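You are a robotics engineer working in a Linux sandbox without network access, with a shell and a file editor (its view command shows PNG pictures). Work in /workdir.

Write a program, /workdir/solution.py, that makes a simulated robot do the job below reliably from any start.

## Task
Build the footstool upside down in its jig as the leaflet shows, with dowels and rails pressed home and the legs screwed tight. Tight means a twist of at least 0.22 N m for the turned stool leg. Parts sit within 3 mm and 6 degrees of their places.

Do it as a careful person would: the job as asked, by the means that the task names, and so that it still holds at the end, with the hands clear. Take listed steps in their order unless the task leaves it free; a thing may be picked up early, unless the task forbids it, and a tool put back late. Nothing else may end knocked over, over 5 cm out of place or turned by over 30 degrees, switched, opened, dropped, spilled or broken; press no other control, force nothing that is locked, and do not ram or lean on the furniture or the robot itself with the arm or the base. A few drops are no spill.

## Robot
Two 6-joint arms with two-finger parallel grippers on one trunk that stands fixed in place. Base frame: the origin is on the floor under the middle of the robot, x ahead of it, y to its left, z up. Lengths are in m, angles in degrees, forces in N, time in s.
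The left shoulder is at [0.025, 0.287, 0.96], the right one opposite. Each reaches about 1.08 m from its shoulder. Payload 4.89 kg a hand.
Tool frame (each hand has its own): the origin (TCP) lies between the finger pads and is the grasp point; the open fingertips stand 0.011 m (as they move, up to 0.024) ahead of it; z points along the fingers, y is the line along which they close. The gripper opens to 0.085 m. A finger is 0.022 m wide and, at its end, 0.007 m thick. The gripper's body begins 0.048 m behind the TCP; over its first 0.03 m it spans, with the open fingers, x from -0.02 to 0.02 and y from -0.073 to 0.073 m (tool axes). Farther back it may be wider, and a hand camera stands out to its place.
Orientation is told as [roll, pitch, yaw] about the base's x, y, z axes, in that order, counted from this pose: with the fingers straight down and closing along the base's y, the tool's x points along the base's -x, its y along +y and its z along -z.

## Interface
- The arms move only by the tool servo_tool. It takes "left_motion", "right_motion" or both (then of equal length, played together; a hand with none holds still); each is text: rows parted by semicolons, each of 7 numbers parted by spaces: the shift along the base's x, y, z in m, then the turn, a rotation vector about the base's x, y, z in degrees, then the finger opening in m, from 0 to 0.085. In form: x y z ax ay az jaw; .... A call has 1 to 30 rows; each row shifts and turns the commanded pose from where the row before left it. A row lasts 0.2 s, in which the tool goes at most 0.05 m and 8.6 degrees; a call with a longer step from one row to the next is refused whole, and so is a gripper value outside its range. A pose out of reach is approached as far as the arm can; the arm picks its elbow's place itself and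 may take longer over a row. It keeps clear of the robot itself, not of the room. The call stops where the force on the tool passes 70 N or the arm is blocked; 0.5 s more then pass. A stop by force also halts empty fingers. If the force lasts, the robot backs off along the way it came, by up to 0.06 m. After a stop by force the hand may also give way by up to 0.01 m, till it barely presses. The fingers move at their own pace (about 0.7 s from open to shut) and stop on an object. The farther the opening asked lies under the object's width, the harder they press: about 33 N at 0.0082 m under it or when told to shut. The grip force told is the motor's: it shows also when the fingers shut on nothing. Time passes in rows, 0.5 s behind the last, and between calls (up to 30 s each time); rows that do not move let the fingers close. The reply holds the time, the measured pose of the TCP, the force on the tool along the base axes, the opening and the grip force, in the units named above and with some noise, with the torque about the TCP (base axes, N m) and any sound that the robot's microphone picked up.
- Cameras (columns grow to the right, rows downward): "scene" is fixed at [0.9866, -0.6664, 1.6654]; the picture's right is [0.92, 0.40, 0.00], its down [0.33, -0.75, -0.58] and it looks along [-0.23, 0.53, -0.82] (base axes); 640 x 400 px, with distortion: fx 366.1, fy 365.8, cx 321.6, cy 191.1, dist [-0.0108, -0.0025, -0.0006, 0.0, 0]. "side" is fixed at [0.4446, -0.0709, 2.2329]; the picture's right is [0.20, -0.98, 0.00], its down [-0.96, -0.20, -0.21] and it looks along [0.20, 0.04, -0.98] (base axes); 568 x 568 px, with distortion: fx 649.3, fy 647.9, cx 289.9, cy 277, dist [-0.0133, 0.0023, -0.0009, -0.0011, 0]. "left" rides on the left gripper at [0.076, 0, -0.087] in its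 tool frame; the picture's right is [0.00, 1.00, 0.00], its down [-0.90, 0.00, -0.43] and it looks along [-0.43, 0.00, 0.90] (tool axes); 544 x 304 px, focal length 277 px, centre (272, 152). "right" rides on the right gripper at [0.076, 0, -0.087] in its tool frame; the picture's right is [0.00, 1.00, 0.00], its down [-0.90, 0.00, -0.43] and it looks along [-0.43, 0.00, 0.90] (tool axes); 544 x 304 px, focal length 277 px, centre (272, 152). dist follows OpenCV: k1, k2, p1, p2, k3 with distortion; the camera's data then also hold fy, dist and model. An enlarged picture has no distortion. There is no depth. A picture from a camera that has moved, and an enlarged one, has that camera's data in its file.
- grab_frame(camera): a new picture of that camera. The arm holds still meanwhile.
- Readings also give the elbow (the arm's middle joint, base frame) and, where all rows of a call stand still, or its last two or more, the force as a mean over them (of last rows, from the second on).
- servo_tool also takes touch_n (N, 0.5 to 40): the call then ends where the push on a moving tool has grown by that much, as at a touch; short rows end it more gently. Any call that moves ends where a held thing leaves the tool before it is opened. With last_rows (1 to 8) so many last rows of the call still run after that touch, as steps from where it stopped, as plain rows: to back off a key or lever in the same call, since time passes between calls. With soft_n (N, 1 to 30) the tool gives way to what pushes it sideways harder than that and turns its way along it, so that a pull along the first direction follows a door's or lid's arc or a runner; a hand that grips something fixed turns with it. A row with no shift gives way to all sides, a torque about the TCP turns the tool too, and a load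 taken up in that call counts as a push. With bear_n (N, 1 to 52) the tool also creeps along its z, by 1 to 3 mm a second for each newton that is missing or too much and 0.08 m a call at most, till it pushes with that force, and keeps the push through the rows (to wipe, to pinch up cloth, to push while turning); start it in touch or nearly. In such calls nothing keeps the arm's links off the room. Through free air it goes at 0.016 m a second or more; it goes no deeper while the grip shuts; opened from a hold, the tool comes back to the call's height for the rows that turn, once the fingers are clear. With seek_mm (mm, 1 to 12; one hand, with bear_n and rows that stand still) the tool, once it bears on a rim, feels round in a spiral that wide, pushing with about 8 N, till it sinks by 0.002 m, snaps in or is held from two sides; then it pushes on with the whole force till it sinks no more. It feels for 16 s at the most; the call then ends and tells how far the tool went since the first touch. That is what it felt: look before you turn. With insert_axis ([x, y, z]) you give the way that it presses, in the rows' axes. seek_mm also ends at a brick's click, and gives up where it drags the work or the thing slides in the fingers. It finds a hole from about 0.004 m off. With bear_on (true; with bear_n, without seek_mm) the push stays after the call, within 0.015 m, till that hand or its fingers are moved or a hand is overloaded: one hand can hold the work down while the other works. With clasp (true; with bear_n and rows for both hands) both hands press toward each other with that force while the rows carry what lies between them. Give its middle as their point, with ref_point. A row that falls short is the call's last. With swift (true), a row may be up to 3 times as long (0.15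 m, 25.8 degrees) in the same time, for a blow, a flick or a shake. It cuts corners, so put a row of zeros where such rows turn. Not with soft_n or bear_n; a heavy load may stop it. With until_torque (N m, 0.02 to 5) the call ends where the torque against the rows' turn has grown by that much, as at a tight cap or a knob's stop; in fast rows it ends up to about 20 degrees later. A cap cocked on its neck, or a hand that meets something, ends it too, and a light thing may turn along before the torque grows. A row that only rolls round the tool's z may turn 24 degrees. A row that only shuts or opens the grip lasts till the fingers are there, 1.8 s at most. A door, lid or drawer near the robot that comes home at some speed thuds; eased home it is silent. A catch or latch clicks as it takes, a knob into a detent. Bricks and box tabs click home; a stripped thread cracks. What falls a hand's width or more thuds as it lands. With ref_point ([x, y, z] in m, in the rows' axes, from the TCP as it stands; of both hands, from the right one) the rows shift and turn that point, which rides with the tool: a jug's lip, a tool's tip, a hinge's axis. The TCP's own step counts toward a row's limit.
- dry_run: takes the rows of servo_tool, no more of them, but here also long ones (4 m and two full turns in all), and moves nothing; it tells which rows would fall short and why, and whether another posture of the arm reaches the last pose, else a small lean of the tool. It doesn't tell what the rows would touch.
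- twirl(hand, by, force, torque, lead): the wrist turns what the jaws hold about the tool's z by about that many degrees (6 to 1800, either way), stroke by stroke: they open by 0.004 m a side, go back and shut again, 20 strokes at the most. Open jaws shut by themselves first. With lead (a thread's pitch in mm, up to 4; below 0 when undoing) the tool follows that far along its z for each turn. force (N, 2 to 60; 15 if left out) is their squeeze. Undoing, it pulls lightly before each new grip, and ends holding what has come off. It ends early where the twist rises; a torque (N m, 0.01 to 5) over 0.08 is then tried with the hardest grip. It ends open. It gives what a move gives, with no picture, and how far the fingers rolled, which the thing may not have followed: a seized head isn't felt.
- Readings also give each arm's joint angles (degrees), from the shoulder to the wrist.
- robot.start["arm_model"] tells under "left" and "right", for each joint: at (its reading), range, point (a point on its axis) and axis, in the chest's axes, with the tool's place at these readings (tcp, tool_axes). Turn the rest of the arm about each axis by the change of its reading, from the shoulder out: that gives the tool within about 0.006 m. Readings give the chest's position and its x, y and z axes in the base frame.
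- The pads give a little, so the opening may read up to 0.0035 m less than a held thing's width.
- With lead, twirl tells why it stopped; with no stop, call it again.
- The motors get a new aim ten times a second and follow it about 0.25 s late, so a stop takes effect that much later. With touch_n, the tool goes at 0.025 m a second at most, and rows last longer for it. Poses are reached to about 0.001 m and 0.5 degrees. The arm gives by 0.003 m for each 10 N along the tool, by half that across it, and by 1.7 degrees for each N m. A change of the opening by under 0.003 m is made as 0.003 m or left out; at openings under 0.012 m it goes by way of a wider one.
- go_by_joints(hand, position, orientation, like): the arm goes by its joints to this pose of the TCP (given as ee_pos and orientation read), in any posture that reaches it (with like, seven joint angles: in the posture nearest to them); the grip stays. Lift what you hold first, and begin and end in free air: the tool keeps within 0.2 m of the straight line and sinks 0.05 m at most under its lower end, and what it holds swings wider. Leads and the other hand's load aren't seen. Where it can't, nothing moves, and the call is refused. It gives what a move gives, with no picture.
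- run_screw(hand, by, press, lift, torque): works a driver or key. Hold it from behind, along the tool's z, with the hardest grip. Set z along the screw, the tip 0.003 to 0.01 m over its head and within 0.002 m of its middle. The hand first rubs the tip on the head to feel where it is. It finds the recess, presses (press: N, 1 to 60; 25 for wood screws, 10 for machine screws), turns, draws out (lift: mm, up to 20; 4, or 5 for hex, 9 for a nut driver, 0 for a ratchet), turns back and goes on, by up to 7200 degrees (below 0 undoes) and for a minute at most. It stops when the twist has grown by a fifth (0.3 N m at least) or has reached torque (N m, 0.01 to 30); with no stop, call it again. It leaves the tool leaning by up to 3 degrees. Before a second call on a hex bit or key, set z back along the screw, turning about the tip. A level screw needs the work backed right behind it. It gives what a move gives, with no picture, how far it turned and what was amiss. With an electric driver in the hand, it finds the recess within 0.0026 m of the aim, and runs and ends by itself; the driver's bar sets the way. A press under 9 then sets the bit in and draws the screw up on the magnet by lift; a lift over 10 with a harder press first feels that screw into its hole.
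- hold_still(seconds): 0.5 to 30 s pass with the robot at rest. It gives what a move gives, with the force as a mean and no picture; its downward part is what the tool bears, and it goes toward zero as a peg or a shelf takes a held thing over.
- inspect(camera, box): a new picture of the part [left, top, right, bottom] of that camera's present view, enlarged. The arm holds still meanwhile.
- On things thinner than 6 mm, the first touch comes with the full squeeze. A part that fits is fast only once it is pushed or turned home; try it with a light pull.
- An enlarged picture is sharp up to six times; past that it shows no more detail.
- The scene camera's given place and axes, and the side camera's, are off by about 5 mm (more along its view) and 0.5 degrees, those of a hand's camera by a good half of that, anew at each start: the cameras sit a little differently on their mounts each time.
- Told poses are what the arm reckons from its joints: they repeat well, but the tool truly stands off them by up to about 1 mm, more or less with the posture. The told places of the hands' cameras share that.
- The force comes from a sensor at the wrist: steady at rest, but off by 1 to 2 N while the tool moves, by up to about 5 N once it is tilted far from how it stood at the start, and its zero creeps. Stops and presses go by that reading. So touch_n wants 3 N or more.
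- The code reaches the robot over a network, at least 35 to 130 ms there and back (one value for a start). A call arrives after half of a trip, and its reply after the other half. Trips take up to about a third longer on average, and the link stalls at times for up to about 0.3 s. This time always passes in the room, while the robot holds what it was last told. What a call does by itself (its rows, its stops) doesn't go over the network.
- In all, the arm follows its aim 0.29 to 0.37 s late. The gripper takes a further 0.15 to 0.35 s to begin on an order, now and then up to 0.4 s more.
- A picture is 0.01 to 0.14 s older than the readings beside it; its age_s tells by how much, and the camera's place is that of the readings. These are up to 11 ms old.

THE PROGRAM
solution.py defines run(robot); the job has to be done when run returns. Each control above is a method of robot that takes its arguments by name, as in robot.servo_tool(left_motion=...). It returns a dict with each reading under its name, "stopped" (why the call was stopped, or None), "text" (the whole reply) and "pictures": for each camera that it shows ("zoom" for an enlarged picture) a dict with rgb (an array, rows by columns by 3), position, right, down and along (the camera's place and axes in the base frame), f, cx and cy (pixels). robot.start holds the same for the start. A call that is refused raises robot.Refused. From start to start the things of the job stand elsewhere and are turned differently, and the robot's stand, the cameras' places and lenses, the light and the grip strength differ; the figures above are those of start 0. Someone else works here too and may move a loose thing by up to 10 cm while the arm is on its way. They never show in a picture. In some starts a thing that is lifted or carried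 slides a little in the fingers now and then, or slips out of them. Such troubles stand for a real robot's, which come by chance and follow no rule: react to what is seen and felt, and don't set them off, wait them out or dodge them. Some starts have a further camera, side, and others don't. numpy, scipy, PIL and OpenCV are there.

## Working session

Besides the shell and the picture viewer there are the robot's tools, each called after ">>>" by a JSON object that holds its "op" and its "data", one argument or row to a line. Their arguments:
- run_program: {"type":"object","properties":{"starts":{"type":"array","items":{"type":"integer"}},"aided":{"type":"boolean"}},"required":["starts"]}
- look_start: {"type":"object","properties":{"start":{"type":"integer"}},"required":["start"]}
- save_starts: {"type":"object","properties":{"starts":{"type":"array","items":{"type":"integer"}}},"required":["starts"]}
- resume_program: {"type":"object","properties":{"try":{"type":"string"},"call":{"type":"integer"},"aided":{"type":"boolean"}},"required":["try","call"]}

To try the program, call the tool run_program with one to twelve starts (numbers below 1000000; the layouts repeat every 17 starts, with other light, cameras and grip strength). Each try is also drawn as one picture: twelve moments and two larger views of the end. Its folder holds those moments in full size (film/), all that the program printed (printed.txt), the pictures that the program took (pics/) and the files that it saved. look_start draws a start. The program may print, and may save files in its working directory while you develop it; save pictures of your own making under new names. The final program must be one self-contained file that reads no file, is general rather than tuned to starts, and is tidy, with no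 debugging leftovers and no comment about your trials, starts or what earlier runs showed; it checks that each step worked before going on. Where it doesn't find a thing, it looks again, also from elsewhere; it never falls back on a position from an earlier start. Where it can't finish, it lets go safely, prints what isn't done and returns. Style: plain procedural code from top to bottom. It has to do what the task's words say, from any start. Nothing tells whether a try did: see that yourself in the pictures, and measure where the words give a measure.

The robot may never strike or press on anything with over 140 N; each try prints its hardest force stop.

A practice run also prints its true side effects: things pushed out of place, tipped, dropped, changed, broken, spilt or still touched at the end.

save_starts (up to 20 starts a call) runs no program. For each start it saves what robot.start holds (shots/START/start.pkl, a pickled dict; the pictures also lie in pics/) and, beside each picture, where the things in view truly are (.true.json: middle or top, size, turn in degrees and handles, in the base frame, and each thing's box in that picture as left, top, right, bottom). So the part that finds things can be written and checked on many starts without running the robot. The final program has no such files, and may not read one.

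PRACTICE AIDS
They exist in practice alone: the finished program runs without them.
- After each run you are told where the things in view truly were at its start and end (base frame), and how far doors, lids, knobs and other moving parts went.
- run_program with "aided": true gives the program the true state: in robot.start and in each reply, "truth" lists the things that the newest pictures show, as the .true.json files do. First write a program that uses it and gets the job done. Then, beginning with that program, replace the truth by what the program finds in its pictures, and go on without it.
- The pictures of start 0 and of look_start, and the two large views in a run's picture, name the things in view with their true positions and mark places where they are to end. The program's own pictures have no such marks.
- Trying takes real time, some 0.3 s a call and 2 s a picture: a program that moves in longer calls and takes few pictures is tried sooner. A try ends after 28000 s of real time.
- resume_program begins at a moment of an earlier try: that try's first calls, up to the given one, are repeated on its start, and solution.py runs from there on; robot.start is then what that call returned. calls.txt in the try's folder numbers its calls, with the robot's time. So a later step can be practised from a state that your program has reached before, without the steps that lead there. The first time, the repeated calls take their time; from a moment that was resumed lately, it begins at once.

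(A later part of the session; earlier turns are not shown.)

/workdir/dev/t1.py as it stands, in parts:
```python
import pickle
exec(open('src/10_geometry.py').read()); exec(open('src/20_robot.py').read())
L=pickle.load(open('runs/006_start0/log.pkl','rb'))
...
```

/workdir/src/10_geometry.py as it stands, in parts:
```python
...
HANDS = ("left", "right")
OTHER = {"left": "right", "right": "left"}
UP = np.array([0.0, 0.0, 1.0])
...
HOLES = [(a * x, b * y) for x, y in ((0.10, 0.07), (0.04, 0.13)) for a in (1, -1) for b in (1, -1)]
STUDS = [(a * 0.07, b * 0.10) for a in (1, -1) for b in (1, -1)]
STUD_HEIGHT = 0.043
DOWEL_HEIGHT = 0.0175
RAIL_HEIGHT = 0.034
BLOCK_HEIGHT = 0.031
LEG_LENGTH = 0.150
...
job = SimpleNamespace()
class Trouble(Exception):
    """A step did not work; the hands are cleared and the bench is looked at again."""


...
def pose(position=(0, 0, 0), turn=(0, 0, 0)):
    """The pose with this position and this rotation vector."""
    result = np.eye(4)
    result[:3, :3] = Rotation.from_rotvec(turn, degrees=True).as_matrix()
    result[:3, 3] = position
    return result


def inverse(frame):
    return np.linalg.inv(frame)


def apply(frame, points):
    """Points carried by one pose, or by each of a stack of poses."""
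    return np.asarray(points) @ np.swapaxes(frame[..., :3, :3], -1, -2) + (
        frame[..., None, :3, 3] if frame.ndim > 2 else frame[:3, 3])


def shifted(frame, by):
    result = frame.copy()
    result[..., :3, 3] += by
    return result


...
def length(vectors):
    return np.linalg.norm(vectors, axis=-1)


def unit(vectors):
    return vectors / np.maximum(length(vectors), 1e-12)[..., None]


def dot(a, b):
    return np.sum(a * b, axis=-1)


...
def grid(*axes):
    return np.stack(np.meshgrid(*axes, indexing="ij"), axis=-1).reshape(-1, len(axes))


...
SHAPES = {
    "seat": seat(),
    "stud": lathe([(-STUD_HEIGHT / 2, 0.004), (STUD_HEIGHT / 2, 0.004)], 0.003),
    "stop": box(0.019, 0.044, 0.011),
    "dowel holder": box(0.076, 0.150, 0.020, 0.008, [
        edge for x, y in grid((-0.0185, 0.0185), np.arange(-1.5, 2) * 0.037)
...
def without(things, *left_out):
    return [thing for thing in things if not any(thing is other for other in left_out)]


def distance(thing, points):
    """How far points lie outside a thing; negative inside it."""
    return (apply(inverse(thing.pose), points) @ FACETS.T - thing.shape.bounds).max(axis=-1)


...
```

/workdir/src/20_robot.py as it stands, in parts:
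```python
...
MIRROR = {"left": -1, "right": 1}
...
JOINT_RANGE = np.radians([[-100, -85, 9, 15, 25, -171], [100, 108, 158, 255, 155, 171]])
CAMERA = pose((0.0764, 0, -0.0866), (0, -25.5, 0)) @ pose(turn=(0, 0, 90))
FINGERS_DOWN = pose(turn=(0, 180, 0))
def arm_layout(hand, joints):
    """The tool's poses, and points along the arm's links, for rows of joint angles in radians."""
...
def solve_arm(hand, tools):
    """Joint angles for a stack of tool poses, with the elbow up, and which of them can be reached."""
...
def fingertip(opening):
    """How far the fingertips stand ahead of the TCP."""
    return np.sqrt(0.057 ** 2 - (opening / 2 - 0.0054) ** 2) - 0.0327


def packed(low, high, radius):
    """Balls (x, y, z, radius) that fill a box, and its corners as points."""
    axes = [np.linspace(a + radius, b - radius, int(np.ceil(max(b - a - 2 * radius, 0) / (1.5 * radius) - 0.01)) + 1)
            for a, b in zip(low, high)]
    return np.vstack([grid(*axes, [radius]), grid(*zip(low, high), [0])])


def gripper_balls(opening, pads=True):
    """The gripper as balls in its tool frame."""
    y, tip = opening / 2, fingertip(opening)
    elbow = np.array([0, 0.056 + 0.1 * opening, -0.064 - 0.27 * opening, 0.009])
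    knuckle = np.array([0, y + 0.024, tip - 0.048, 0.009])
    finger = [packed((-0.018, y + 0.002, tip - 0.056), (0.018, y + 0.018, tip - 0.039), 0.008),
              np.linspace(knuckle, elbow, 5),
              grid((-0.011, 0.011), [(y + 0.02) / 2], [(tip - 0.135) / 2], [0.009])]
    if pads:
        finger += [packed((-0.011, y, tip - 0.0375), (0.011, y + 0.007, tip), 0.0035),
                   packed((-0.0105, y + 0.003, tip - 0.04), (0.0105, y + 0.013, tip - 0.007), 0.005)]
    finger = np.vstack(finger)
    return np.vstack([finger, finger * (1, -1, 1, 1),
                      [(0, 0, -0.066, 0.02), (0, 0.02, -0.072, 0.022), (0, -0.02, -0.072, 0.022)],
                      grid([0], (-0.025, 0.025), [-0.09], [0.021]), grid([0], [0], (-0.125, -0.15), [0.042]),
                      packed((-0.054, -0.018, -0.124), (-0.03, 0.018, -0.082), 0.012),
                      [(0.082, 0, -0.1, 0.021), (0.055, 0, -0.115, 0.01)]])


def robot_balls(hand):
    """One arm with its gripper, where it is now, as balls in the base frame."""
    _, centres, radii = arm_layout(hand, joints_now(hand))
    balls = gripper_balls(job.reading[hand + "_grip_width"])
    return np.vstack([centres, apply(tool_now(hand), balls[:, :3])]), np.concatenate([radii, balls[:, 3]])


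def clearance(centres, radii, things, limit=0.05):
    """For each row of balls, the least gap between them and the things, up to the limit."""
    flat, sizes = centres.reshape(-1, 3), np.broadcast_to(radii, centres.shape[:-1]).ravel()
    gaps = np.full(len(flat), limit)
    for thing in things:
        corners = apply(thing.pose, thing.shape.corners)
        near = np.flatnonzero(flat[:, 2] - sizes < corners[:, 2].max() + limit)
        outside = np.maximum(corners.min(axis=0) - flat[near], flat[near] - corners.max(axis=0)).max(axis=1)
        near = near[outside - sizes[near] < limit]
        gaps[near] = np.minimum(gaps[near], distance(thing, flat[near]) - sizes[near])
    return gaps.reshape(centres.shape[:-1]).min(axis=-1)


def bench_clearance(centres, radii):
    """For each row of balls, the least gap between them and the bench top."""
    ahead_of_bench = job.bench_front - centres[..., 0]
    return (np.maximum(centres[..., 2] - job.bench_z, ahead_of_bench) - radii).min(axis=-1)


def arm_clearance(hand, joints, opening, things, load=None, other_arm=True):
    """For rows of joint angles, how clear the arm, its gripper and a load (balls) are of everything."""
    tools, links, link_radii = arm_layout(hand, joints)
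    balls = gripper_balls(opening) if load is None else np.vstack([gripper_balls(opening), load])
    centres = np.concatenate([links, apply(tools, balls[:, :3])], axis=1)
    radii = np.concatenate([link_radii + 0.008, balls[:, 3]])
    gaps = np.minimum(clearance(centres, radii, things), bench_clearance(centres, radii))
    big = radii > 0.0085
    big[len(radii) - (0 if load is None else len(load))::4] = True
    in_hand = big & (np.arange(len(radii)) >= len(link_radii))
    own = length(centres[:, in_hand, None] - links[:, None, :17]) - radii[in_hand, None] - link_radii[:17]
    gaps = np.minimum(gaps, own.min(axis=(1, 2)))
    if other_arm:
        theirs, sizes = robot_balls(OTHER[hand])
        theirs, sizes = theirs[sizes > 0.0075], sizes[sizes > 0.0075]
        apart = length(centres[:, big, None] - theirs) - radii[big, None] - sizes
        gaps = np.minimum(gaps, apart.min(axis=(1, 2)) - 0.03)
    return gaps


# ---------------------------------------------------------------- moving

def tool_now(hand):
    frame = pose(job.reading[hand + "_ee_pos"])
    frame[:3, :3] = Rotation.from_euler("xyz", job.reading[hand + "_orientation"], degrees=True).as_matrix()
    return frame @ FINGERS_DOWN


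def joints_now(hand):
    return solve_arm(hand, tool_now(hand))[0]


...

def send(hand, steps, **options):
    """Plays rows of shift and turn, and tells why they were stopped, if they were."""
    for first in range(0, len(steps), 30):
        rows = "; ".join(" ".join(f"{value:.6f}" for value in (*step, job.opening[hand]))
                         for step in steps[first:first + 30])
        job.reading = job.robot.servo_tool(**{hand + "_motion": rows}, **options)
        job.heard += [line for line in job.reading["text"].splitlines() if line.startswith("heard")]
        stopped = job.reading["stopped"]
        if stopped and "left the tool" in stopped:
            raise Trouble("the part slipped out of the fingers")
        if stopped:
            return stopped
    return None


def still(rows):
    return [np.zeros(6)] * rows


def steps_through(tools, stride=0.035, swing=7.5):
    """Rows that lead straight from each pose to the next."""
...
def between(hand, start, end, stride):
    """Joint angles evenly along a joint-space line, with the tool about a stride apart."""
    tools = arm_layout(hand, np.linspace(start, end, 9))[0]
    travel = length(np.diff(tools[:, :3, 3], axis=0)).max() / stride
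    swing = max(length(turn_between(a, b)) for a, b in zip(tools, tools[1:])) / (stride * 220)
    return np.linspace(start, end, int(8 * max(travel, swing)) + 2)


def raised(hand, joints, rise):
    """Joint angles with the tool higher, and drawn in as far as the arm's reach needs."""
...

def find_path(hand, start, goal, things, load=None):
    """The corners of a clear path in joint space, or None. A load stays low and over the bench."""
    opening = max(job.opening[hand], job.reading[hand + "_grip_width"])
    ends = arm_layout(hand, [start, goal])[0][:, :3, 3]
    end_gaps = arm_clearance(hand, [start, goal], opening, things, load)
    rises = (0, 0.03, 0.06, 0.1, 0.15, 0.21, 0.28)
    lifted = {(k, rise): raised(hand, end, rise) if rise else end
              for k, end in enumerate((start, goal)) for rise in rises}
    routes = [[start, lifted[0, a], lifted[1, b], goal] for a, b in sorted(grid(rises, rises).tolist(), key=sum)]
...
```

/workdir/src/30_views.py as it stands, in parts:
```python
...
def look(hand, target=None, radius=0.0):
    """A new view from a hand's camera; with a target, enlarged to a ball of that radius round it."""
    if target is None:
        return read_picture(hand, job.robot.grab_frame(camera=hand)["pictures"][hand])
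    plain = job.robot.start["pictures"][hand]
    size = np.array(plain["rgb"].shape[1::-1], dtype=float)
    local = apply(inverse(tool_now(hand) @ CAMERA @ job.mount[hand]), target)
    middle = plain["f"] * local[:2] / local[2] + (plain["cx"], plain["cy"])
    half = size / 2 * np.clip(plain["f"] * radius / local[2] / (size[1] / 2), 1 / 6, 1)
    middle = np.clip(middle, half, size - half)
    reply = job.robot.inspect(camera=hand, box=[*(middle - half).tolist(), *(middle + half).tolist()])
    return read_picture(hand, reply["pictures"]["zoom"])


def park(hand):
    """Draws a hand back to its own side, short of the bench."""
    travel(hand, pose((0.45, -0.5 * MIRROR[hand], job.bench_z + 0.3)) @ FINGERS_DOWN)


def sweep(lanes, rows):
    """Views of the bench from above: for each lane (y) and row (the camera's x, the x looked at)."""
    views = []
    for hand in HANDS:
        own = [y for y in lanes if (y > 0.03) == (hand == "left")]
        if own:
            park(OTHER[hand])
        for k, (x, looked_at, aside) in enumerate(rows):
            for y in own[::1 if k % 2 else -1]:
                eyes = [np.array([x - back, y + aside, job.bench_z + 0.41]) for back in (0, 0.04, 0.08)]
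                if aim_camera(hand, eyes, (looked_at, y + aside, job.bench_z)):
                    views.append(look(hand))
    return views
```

```bash
cd /workdir; cut -c1-260 runs/010_start17/dbg.txt | tail -42
```

```text
start 50.5 [0.7178, -0.1012, 0.9301] [0.1, 0.1, -0.1] F [1.1, 2.0, 0.1] T [-0.13, 0.17, 0.01] w 0.0288 28.7 
  turned 63.4 [0.7198, -0.0995, 0.9354] [0.1, -25.2, -65.1] F [-0.5, -2.9, -0.2] T [0.32, 0.12, -0.01] w 0.0292 28.8 
  turned 77.6 [0.7196, -0.0997, 0.9354] [0.0, -24.9, -64.8] F [-0.7, -2.0, 0.5] T [0.17, -0.05, 0.04] w 0.0292 28.9 
  turned 92.5 [0.7194, -0.0995, 0.9344] [0.2, -24.8, -65.1] F [0.5, -0.9, -1.2] T [0.3, 0.15, -0.06] w 0.0288 28.8 
  turned 107.9 [0.7188, -0.0986, 0.9344] [0.4, -24.9, -65.1] F [0.6, -2.0, 0.0] T [0.17, 0.14, -0.07] w 0.0288 29.3 
  turned 122.8 [0.7191, -0.0983, 0.9335] [-0.1, -25.1, -64.9] F [-1.3, -2.7, 1.0] T [0.39, 0.01, 0.04] w 0.0292 28.8 
  turned 138.5 [0.7195, -0.0982, 0.9338] [0.3, -25.0, -65.1] F [-0.2, -2.1, 0.9] T [0.29, 0.09, 0.0] w 0.0292 28.6 
  turned 152.6 [0.7191, -0.0994, 0.9329] [0.1, -25.2, -65.2] F [-1.2, -2.5, 0.6] T [0.36, 0.04, -0.02] w 0.0288 29.0 
  turned 167.9 [0.7196, -0.0989, 0.9326] [0.1, -24.9, -65.4] F [-1.4, -1.4, 0.4] T [0.24, -0.03, 0.02] w 0.0288 28.9 
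  turned 184.4 [0.7188, -0.098, 0.9321] [0.4, -24.7, -65.0] F [-0.4, -2.8, 1.6] T [0.33, 0.11, 0.0] w 0.0292 29.2 
  turned 198.7 [0.7197, -0.0987, 0.932] [0.4, -24.8, -65.1] F [0.0, -2.7, 1.0] T [0.33, 0.13, 0.01] w 0.0292 28.7 
  turned 213.6 [0.7195, -0.0985, 0.931] [0.3, -24.9, -64.9] F [-1.1, -0.7, 0.1] T [0.15, -0.02, 0.0] w 0.0292 28.8 
STOP stopped in row 4 (right hand): the torque grew by the amount asked; the commanded pose is now the measured one
  turned 225.0 [0.7192, -0.1029, 0.9318] [0.1, -25.3, 44.7] F [0.4, 1.2, -0.5] T [-0.04, 0.2, -0.23] w 0.0288 28.5 stopped in row 4 (right hand): the torque grew by the amount asked; the commanded pose is now the measured one
  rest 226.3 [0.7192, -0.1029, 0.9318] [0.1, -25.3, 45.0] F [0.2, 0.5, -0.3] T [0.02, 0.14, -0.16] w 0.0288 28.4 
    t 227.8 [0.7191, -0.1029, 0.9318] [0.1, -25.3, 43.6] F [2.3, -0.8, 0.3] T [0.02, 0.26, 0.37] w 0.0288 28.9 
    t 229.3 [0.719, -0.1026, 0.9318] [0.1, -25.4, 41.6] F [1.9, -0.5, -0.2] T [0.07, 0.21, 0.39] w 0.0288 28.4 
    t 230.8 [0.7189, -0.1026, 0.9318] [0.1, -25.4, 39.8] F [2.2, -0.5, -0.2] T [-0.02, 0.23, 0.44] w 0.0288 28.8 
    t 232.3 [0.7188, -0.1024, 0.9318] [0.1, -25.4, 37.9] F [1.2, -1.0, 0.4] T [0.09, 0.11, 0.47] w 0.0288 28.5 
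    t 233.8 [0.7187, -0.1026, 0.9318] [0.1, -25.4, 36.0] F [-0.4, 0.9, 0.0] T [0.08, 0.16, 0.36] w 0.0288 28.8 
    t 235.3 [0.7186, -0.1027, 0.9319] [0.1, -25.5, 34.2] F [0.8, -1.1, -0.4] T [0.06, 0.09, 0.48] w 0.0288 28.7 
    t 236.8 [0.7186, -0.1024, 0.9318] [0.1, -25.5, 32.0] F [1.9, -0.5, 0.0] T [0.12, 0.1, 0.44] w 0.0292 28.7 
    t 238.3 [0.7191, -0.102, 0.9317] [0.1, -25.5, 30.0] F [3.1, -0.4, 0.2] T [0.1, 0.12, 0.37] w 0.0292 28.4 
    t 239.8 [0.7194, -0.1018, 0.9317] [0.1, -25.5, 28.0] F [2.1, 2.0, 0.8] T [0.11, 0.19, 0.41] w 0.0292 28.4 
    t 241.2 [0.7197, -0.1016, 0.9316] [0.1, -25.6, 26.0] F [1.3, 1.8, 0.7] T [0.11, 0.14, 0.38] w 0.0292 29.5 
twirl 259.0 [0.7205, -0.1009, 0.926] [0.1, 0.2, -7.3] F [0.9, -0.2, 0.7] T [0.02, 0.13, 0.0] w 0.0437 0.1 fingers rolled: 0.0|strokes: 2|stopped: the twist at the wrist rose to the torque asked for
```

```bash
cd /workdir; python - <<'E'
import re
s=open('src/20_robot.py').read()

s=s.replace('''def clearance(centres, radii, things, limit=0.05):
    """For each row of balls, the least gap between them and the things, up to the limit."""
    flat, sizes = centres.reshape(-1, 3), np.broadcast_to(radii, centres.shape[:-1]).ravel()
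    gaps = np.full(len(flat), limit)
    for thing in things:
        corners = apply(thing.pose, thing.shape.corners)
        near = np.flatnonzero(flat[:, 2] - sizes < corners[:, 2].max() + limit)
        outside = np.maximum(corners.min(axis=0) - flat[near], flat[near] - corners.max(axis=0)).max(axis=1)
        near = near[outside - sizes[near] < limit]
        gaps[near] = np.minimum(gaps[near], distance(thing, flat[near]) - sizes[near])
    return gaps.reshape(centres.shape[:-1]).min(axis=-1)
''','''def clearance(centres, radii, things, limit=0.03):
    """For each row of balls, the least gap between them and the things, up to the limit."""
    flat, sizes = centres.reshape(-1, 3), np.broadcast_to(radii, centres.shape[:-1]).ravel()
    gaps, lows, highs = np.full(len(flat), limit), flat.T - sizes - limit, flat.T + sizes + limit
    for thing in things:
        corners = apply(thing.pose, thing.shape.corners).T
        near = np.flatnonzero(lows[2] < corners[2].max())
        for k in (1, 0):
            near = near[(lows[k, near] < corners[k].max()) & (highs[k, near] > corners[k].min())]
        if len(near):
            gaps[near] = np.minimum(gaps[near], distance(thing, flat[near]) - sizes[near])
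    return gaps.reshape(centres.shape[:-1]).min(axis=-1)
''')

s=s.replace('''def gripper_balls(opening, pads=True):''','''@functools.lru_cache(None)
def gripper_balls(opening):''')
s=s.replace('''    finger = [packed((-0.018, y + 0.002, tip - 0.056), (0.018, y + 0.018, tip - 0.039), 0.008),
              np.linspace(knuckle, elbow, 5),
              grid((-0.011, 0.011), [(y + 0.02) / 2], [(tip - 0.135) / 2], [0.009])]
    if pads:
        finger += [packed((-0.011, y, tip - 0.0375), (0.011, y + 0.007, tip), 0.0035),
                   packed((-0.0105, y + 0.003, tip - 0.04), (0.0105, y + 0.013, tip - 0.007), 0.005)]
    finger = np.vstack(finger)
''','''    finger = np.vstack([packed((-0.011, y, tip - 0.0375), (0.011, y + 0.007, tip), 0.0035),
                        packed((-0.0105, y + 0.003, tip - 0.04), (0.0105, y + 0.013, tip - 0.007), 0.005),
                        packed((-0.018, y + 0.002, tip - 0.056), (0.018, y + 0.018, tip - 0.039), 0.008),
                        np.linspace(knuckle, elbow, 5),
                        grid((-0.011, 0.011), [(y + 0.02) / 2], [(tip - 0.135) / 2], [0.009])])
''')

a=s.index('def arm_clearance'); b=s.index('# ---------------------------------------------------------------- moving')
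s=s[:a]+'''def arm_clearance(hand, joints, opening, things, load=None, other_arm=True):
    """For rows of joint angles, how clear the arm, its gripper and a load (points) are of everything."""
    tools, links, link_radii = arm_layout(hand, joints)
    points, sizes = gripper_balls(opening)[:, :3], gripper_balls(opening)[:, 3]
    coarse, sizes = sizes > 0.0075, sizes + 0.003 * (points[:, 2] < -0.02)
    if load is not None:
        points, sizes = np.vstack([points, load]), np.append(sizes, np.full(len(load), 0.002))
        coarse = np.append(coarse, np.arange(len(load)) % 4 == 0)
    in_hand = apply(tools, points)
    centres, radii = np.concatenate([links, in_hand], axis=1), np.append(link_radii + 0.008, sizes)
    gaps = [clearance(centres, radii, things), bench_clearance(centres, radii),
            balls_apart(in_hand[:, coarse], sizes[coarse], links[:, :17], link_radii[:17])]
    if other_arm:
        theirs, their_sizes = robot_balls(OTHER[hand])
        coarse, their_coarse = np.append(link_radii > 0, coarse), their_sizes > 0.0075
        gaps.append(balls_apart(centres[:, coarse], radii[coarse],
                                theirs[None, their_coarse], their_sizes[their_coarse]) - 0.025)
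    return np.min(gaps, axis=0)


def balls_apart(centres, radii, other_centres, other_radii):
    """For rows of two sets of balls, the least gap between the sets."""
    squares = (dot(centres, centres)[:, :, None] + dot(other_centres, other_centres)[:, None]
               - 2 * centres @ other_centres.transpose(0, 2, 1))
    return (np.sqrt(np.abs(squares)) - radii[:, None] - other_radii).min(axis=(1, 2))


'''+s[b:]

a=s.index('def send('); b=s.index('def still(')
s=s[:a]+'''def holds(hand):
    return job.hold is not None and job.hold.hand == hand


def send(hand, steps, **options):
    """Plays rows of shift and turn, and tells why they were stopped, if they were."""
    for first in range(0, len(steps), 30):
        rows = "; ".join(" ".join(f"{value:.6f}" for value in (*step, job.opening[hand]))
                         for step in steps[first:first + 30])
        job.reading = job.robot.servo_tool(**{hand + "_motion": rows}, **options)
        stopped, hold = job.reading["stopped"], job.hold
        if hold:
            hold.part.pose = tool_now(hold.hand) @ inverse(hold.grip)
            if "left the tool" in (stopped or "") or job.reading[hold.hand + "_grip_width"] < hold.width - 0.006:
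                job.hold, job.things = None, without(job.things, hold.part)
                raise Trouble(f"a {hold.part.kind} slipped out of the fingers", hold.part.pose[:3, 3])
        if stopped:
            return stopped
    return None


'''+s[b:]

a=s.index('def find_path(')
s=s[:a]+'''def find_path(hand, start, goal, things, load=None, other_arm=True):
    """The corners of a clear path in joint space, or None. A load stays low and over the bench; an empty
    hand crosses above all the parts, as they may have been moved."""
    opening = max(job.opening[hand], job.reading[hand + "_grip_width"])
    ends = arm_layout(hand, [start, goal])[0][:, :3, 3]
    end_gaps = arm_clearance(hand, [start, goal], opening, things, load, other_arm)
    crosses = load is None and length(ends[1, :2] - ends[0, :2]) > 0.12
    least = np.maximum(job.bench_z + LEG_LENGTH + 0.06 - ends[:, 2], 0) * crosses
    rises = (0, 0.03, 0.06, 0.1, 0.15, 0.21, 0.28)
    lifted = {(k, rise): raised(hand, end, least[k] + rise) if least[k] + rise else end
              for k, end in enumerate((start, goal)) for rise in rises}
    routes = [[start, lifted[0, a], lifted[1, b], goal] for a, b in sorted(grid(rises, rises).tolist(), key=sum)]
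    for _ in range(60):
        first, last = (lifted[k, job.chance.choice(rises[:5])] for k in (0, 1))
        detour = np.clip((first + last) / 2 + job.chance.normal(0, (0.15, 0.15, 0.3, 0.3, 0.2, 0.6)), *JOINT_RANGE)
        routes.append([start, first, detour, last, goal])
    verdicts = {}

    def stretch_is_clear(a, b, margin):
        key = a.tobytes(), b.tobytes()
        if key not in verdicts:
            joints = between(hand, a, b, 0.012)
            tools = arm_layout(hand, joints)[0]
            allowed = (end_gaps - 0.002 + 0.1 * length(tools[:, None, :3, 3] - ends)).min(axis=1)
            verdicts[key] = arm_clearance(hand, joints, opening, things, load, other_arm), allowed, tools
        gaps, allowed, tools = verdicts[key]
        over_bench = load is None or tools[:, 0, 3].min() > min(job.bench_front + 0.06, ends[:, 0].min() - 0.03)
        return over_bench and np.all(gaps >= np.minimum(allowed, margin))

    for margin in (0.025, 0.01):
        for route in routes:
            route = [corner for k, corner in enumerate(route) if k == 0 or np.any(corner != route[k - 1])]
            if all(stretch_is_clear(a, b, margin) for a, b in zip(route, route[1:])):
                return route
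    return None


def load_of(part, grip):
    """Points all over a part, in the frame of the tool that grips it."""
    return apply(inverse(grip), part.shape.core)


def go(hand, tool):
    """Takes the tool to a pose if there is a clear path, and tells whether there was."""
    goal, reached = solve_arm(hand, tool)
    things, load = job.things, None
    if holds(hand):
        things, load = without(things, job.hold.part), load_of(job.hold.part, job.hold.grip)
    if not reached or arm_clearance(hand, [goal], job.opening[hand], [], load)[0] < 0:
        return False
    route = find_path(hand, joints_now(hand), goal, things, load)
    if route is None:
        return False
    steps = []
    for a, b in zip(route, route[1:]):
        steps += steps_through(arm_layout(hand, between(hand, a, b, 0.03))[0]) + still(1)
    stopped = send(hand, steps)
    if stopped or length(tool_now(hand)[:3, 3] - tool[:3, 3]) > 0.01:
        raise Trouble(f"the {hand} arm did not get through: {stopped}", tool_now(hand)[:3, 3])
    return True


def park(hand):
    """Draws a hand back to its own side, short of the bench."""
    tool = pose((0.45, -0.5 * MIRROR[hand], job.bench_z + 0.3)) @ FINGERS_DOWN
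    return length(tool_now(hand)[:3, 3] - tool[:3, 3]) < 0.02 or go(hand, tool)


def travel(hand, tool, room=0.0):
    """Takes the tool to a pose; the other arm makes way if it is in the path or leaves too little room."""
    crowded = room and arm_clearance(hand, [solve_arm(hand, tool)[0]], job.opening[hand], [])[0] < room
    if (crowded or not go(hand, tool)) and not (park(OTHER[hand]) and go(hand, tool)):
        raise Trouble(f"the {hand} arm has no clear way", tool[:3, 3])


def aim_camera(hand, eyes, target):
    """Takes the camera to the first of the places that it can reach, looking at the target."""
    rolls = np.arange(-180, 180, 15)
    mounts = np.array([pose(turn=(0, 0, roll)) @ pose(turn=(-6, 0, 0)) @ inverse(CAMERA) for roll in rolls])
    for eye in eyes:
        along = unit(np.asarray(target) - eye)
        right = unit(np.cross((1, 0, 0.01) if along[2] < -0.75 else UP, along))
        camera = pose(eye)
        camera[:3, :3] = np.column_stack([right, np.cross(along, right), along])
        joints, reached = solve_arm(hand, camera @ mounts)
        if reached.any():
            reached[reached] = arm_clearance(hand, joints[reached], job.opening[hand], job.things) > 0.02
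            cost = 0.3 * (length(joints - joints_now(hand)) + np.abs(np.sin(np.radians(rolls))))
            cost += np.abs(joints[:, 4] - np.pi / 2)
            if reached.any() and go(hand, camera @ mounts[np.where(reached, cost, np.inf).argmin()]):
                return True
    return False


'''
open('src/20_robot.py','w').write(s)

s=open('src/30_views.py').read()
a=s.index('def park('); b=s.index('def sweep(')
s=s[:a]+s[b:]
s=s.replace('''    plain = job.robot.start["pictures"][hand]
''','''    plain = job.plain[hand]
''')
open('src/30_views.py','w').write(s)

s=open('src/10_geometry.py').read()
s=s.replace('''    """A step did not work; the hands are cleared and the bench is looked at again."""
''','''    """A step did not work. It is raised with what went wrong, and where on the bench."""
''')
open('src/10_geometry.py','w').write(s)
E
cat > src/60_planning.py <<'E'
# ---------------------------------------------------------------- choosing grips

def grip_pose(tilt, aside, below, roll, width):
    """The tool leaning toward -x, with its fingertips' middle that far along x from a point and below it."""
    return (pose((aside, 0, -below), (0, -tilt, 0)) @ pose(turn=(0, 0, roll)) @ FINGERS_DOWN
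            @ pose((0, 0, -fingertip(width))))


def handling(kind, places, spins, width, meets, engaged, touch, grips):
    """How a kind of part is handled. Spins turn it into a pose that is just the same. It meets its mate,
    and may be let go, at these heights over its place. Grips are (cost, tilt, aside, below its top) in mm."""
    middle = pose((0, SHAPES[kind].corners[:, 1].max() - width / 2 if kind == "block" else 0,
                   SHAPES[kind].corners[:, 2].max()))
    grips = [(cost + 0.3 * (roll == 0 and tilt != 0),
              middle @ pose(turn=(0, 0, side)) @ grip_pose(tilt, aside / 1000, below / 1000, roll, width))
             for cost, tilt, aside, below in grips for side in (0, 180)[:1 + (kind == "block" and tilt != 0)]
             for roll in (0, 180)]
    return SimpleNamespace(places=places, spins=np.array(spins), width=width, meets=meets, engaged=engaged,
                           touch=touch, grips=sorted(grips, key=lambda pair: pair[0]))


ROUND = [pose(turn=(0, 0, yaw)) for yaw in range(0, 360, 15)]
OVER = pose(turn=(0, 180, 0))
RAIL_GRIPS = [(tilt / 20 + abs(aside) / 25 + (below < 10) * 2, tilt, aside, below)
              for tilt in (0, 15, 30, 45) for aside in (0, -25, 25, -50, 50) for below in (18, 8)]
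HANDLING = {
    "dowel": handling(
        "dowel", [pose((x, y, DOWEL_HEIGHT - 0.015)) for x, y in HOLES],
        ROUND + [spin @ OVER for spin in ROUND], 0.010, 0.0125, 0.007, 7,
        [(0, 0, 0, 13), (0.6, 15, 0, 12), (1.3, 30, 0, 11), (2.5, 45, 0, 10), (1, 0, 6, 12), (1.2, 0, 0, 7),
         (2, 15, 6, 5.5), (2.5, 30, 6, 4), (3.5, 45, 5, 2.5), (3.5, 45, -4.2, 11.2), (3.5, 60, -2, 10.5)]),
    "long rail": handling(
        "long rail", [pose((x, 0, RAIL_HEIGHT / 2), (0, 0, 90)) for x in (0.10, -0.10)],
        ROUND[::12], 0.020, 0.0175, 0.012, 12, RAIL_GRIPS),
    "short rail": handling(
        "short rail", [pose((0, y, RAIL_HEIGHT / 2)) for y in (0.13, -0.13)],
        ROUND[::12], 0.020, RAIL_HEIGHT, 0.012, 12, RAIL_GRIPS),
    "block": handling(
        "block", [pose((x, y, BLOCK_HEIGHT / 2), (0, 0, np.degrees(np.arctan2(-np.sign(x), np.sign(y)))))
                  for x, y in STUDS],
        [np.eye(4), OVER], 0.035, STUD_HEIGHT, 0.024, 8,
        [(0, 0, 0, 12), (0.7, 15, 0, 12), (1.5, 30, 0, 11), (2.5, 45, 0, 10), (2, 0, 0, 7), (4, 60, 0, 9)]),
    "leg": handling(
        "leg", [pose((x, y, BLOCK_HEIGHT + LEG_LENGTH / 2)) for x, y in STUDS],
        ROUND, 0.032, 0.012, 0.008, 8,
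        [(0, 0, 0, 30), (0.6, 15, 0, 30), (1.3, 30, 0, 24), (2.2, 45, 4, 22),
         (2.6, 60, 6, 18), (3, 75, 8, 14), (3.5, 90, 10, 12)]),
}
JAW_ROOM = 0.008
STAND_OFF = 0.08


def backed(tools, by):
    """Tool poses drawn back along the fingers."""
    return tools @ pose((0, 0, -by))


def stances(hand, ways, opening, things):
    """Ways are rows of stacks of tool poses. For each column: the joints at its first pose, and what it
    costs to go through all its poses, which is infinite where one is out of reach or not clear."""
    joints, reached = solve_arm(hand, np.array(ways))
    bend, roll = np.degrees(joints[..., 2].min(axis=0)), np.degrees(joints[..., 5])
    able = reached.all(axis=0) & (bend > 18) & (np.abs(roll).max(axis=0) < 165) & (np.ptp(roll, axis=0) < 60)
    gaps = np.full(len(able), 0.03)
    for row in joints:
        if able.any():
            gaps[able] = np.minimum(gaps[able], arm_clearance(hand, row[able], opening, things, other_arm=False))
            able &= gaps > 0.0008
    cost = 500 * np.maximum(0.006 - gaps, 0) + 30 * (0.03 - gaps) + np.maximum(35 - bend, 0) / 15
    return joints[0], np.where(able, cost + 0.5 * np.abs(joints[0, :, 4] - np.pi / 2), np.inf)


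def pick_stances(hand, part, grip, things):
    """The stances for taking a part by a grip, one for each of its spins."""
    rules = HANDLING[part.kind]
    tools = part.pose @ rules.spins @ grip
    ways = [backed(tools, by) for by in (0, 0.012, 0.03, 0.055, STAND_OFF)] + [shifted(tools, 0.02 * UP)]
    return stances(hand, ways, rules.width + JAW_ROOM, without(things, part))


def place_stances(hand, kind, goal, heights, grip, things):
    """The stances for bringing a part down through these heights over a goal, one for each spin."""
    rules = HANDLING[kind]
    tools = goal @ rules.spins[rules.spins[:, 2, 2] > 0] @ grip
    ways = [shifted(tools, height * UP) for height in heights[::-1]]
    return stances(hand, ways + [backed(ways[-1], by) for by in (0.02, 0.05)], rules.width + JAW_ROOM, things)


def lies_free(part, things):
    """Whether a part can be lifted without lifting another thing."""
    lifted = apply(np.array([shifted(part.pose, rise * UP) for rise in (0.008, 0.016, 0.03)]), part.shape.core)
    return clearance(lifted, 0.0, without(things, part)).min() > -0.001


def plan_carry(parts, goal, heights, things, hands=HANDS):
    """The cheapest way to take one of the parts to a goal in one grip, or None."""
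    kind, options = parts[0].kind, []
    rules, parts = HANDLING[kind], [part for part in parts if lies_free(part, things)]
    for grip_cost, grip in rules.grips:
        if options and grip_cost + 0.5 > min(option.cost for option in options):
            break
        for hand in hands:
            ends, end_costs = place_stances(hand, kind, goal, heights, grip, without(things, *parts))
            for part in parts if end_costs.min() < np.inf else ():
                starts, start_costs = pick_stances(hand, part, grip, things)
                costs = start_costs[:, None] + end_costs + 0.3 * length(starts[:, None] - ends)
                a, b = np.unravel_index(costs.argmin(), costs.shape)
                if costs[a, b] < np.inf:
                    doubt = sum(3 if np.array_equal(grip, old) else 1.5 for old in part.failed_grips)
                    options.append(SimpleNamespace(cost=grip_cost + costs[a, b] + doubt, hand=hand, part=part, grip=grip,
                                                   spin=rules.spins[a], goal=goal @ rules.spins[b], end=ends[b]))
    for plan in sorted(options, key=lambda option: option.cost)[:4]:
        start = solve_arm(plan.hand, shifted(plan.part.pose @ plan.spin @ plan.grip, 0.02 * UP))[0]
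        if find_path(plan.hand, start, plan.end, without(things, plan.part), load_of(plan.part, plan.grip), False,
                     rules.width):
            return plan
    return None
E
```

```text
(no output)
```

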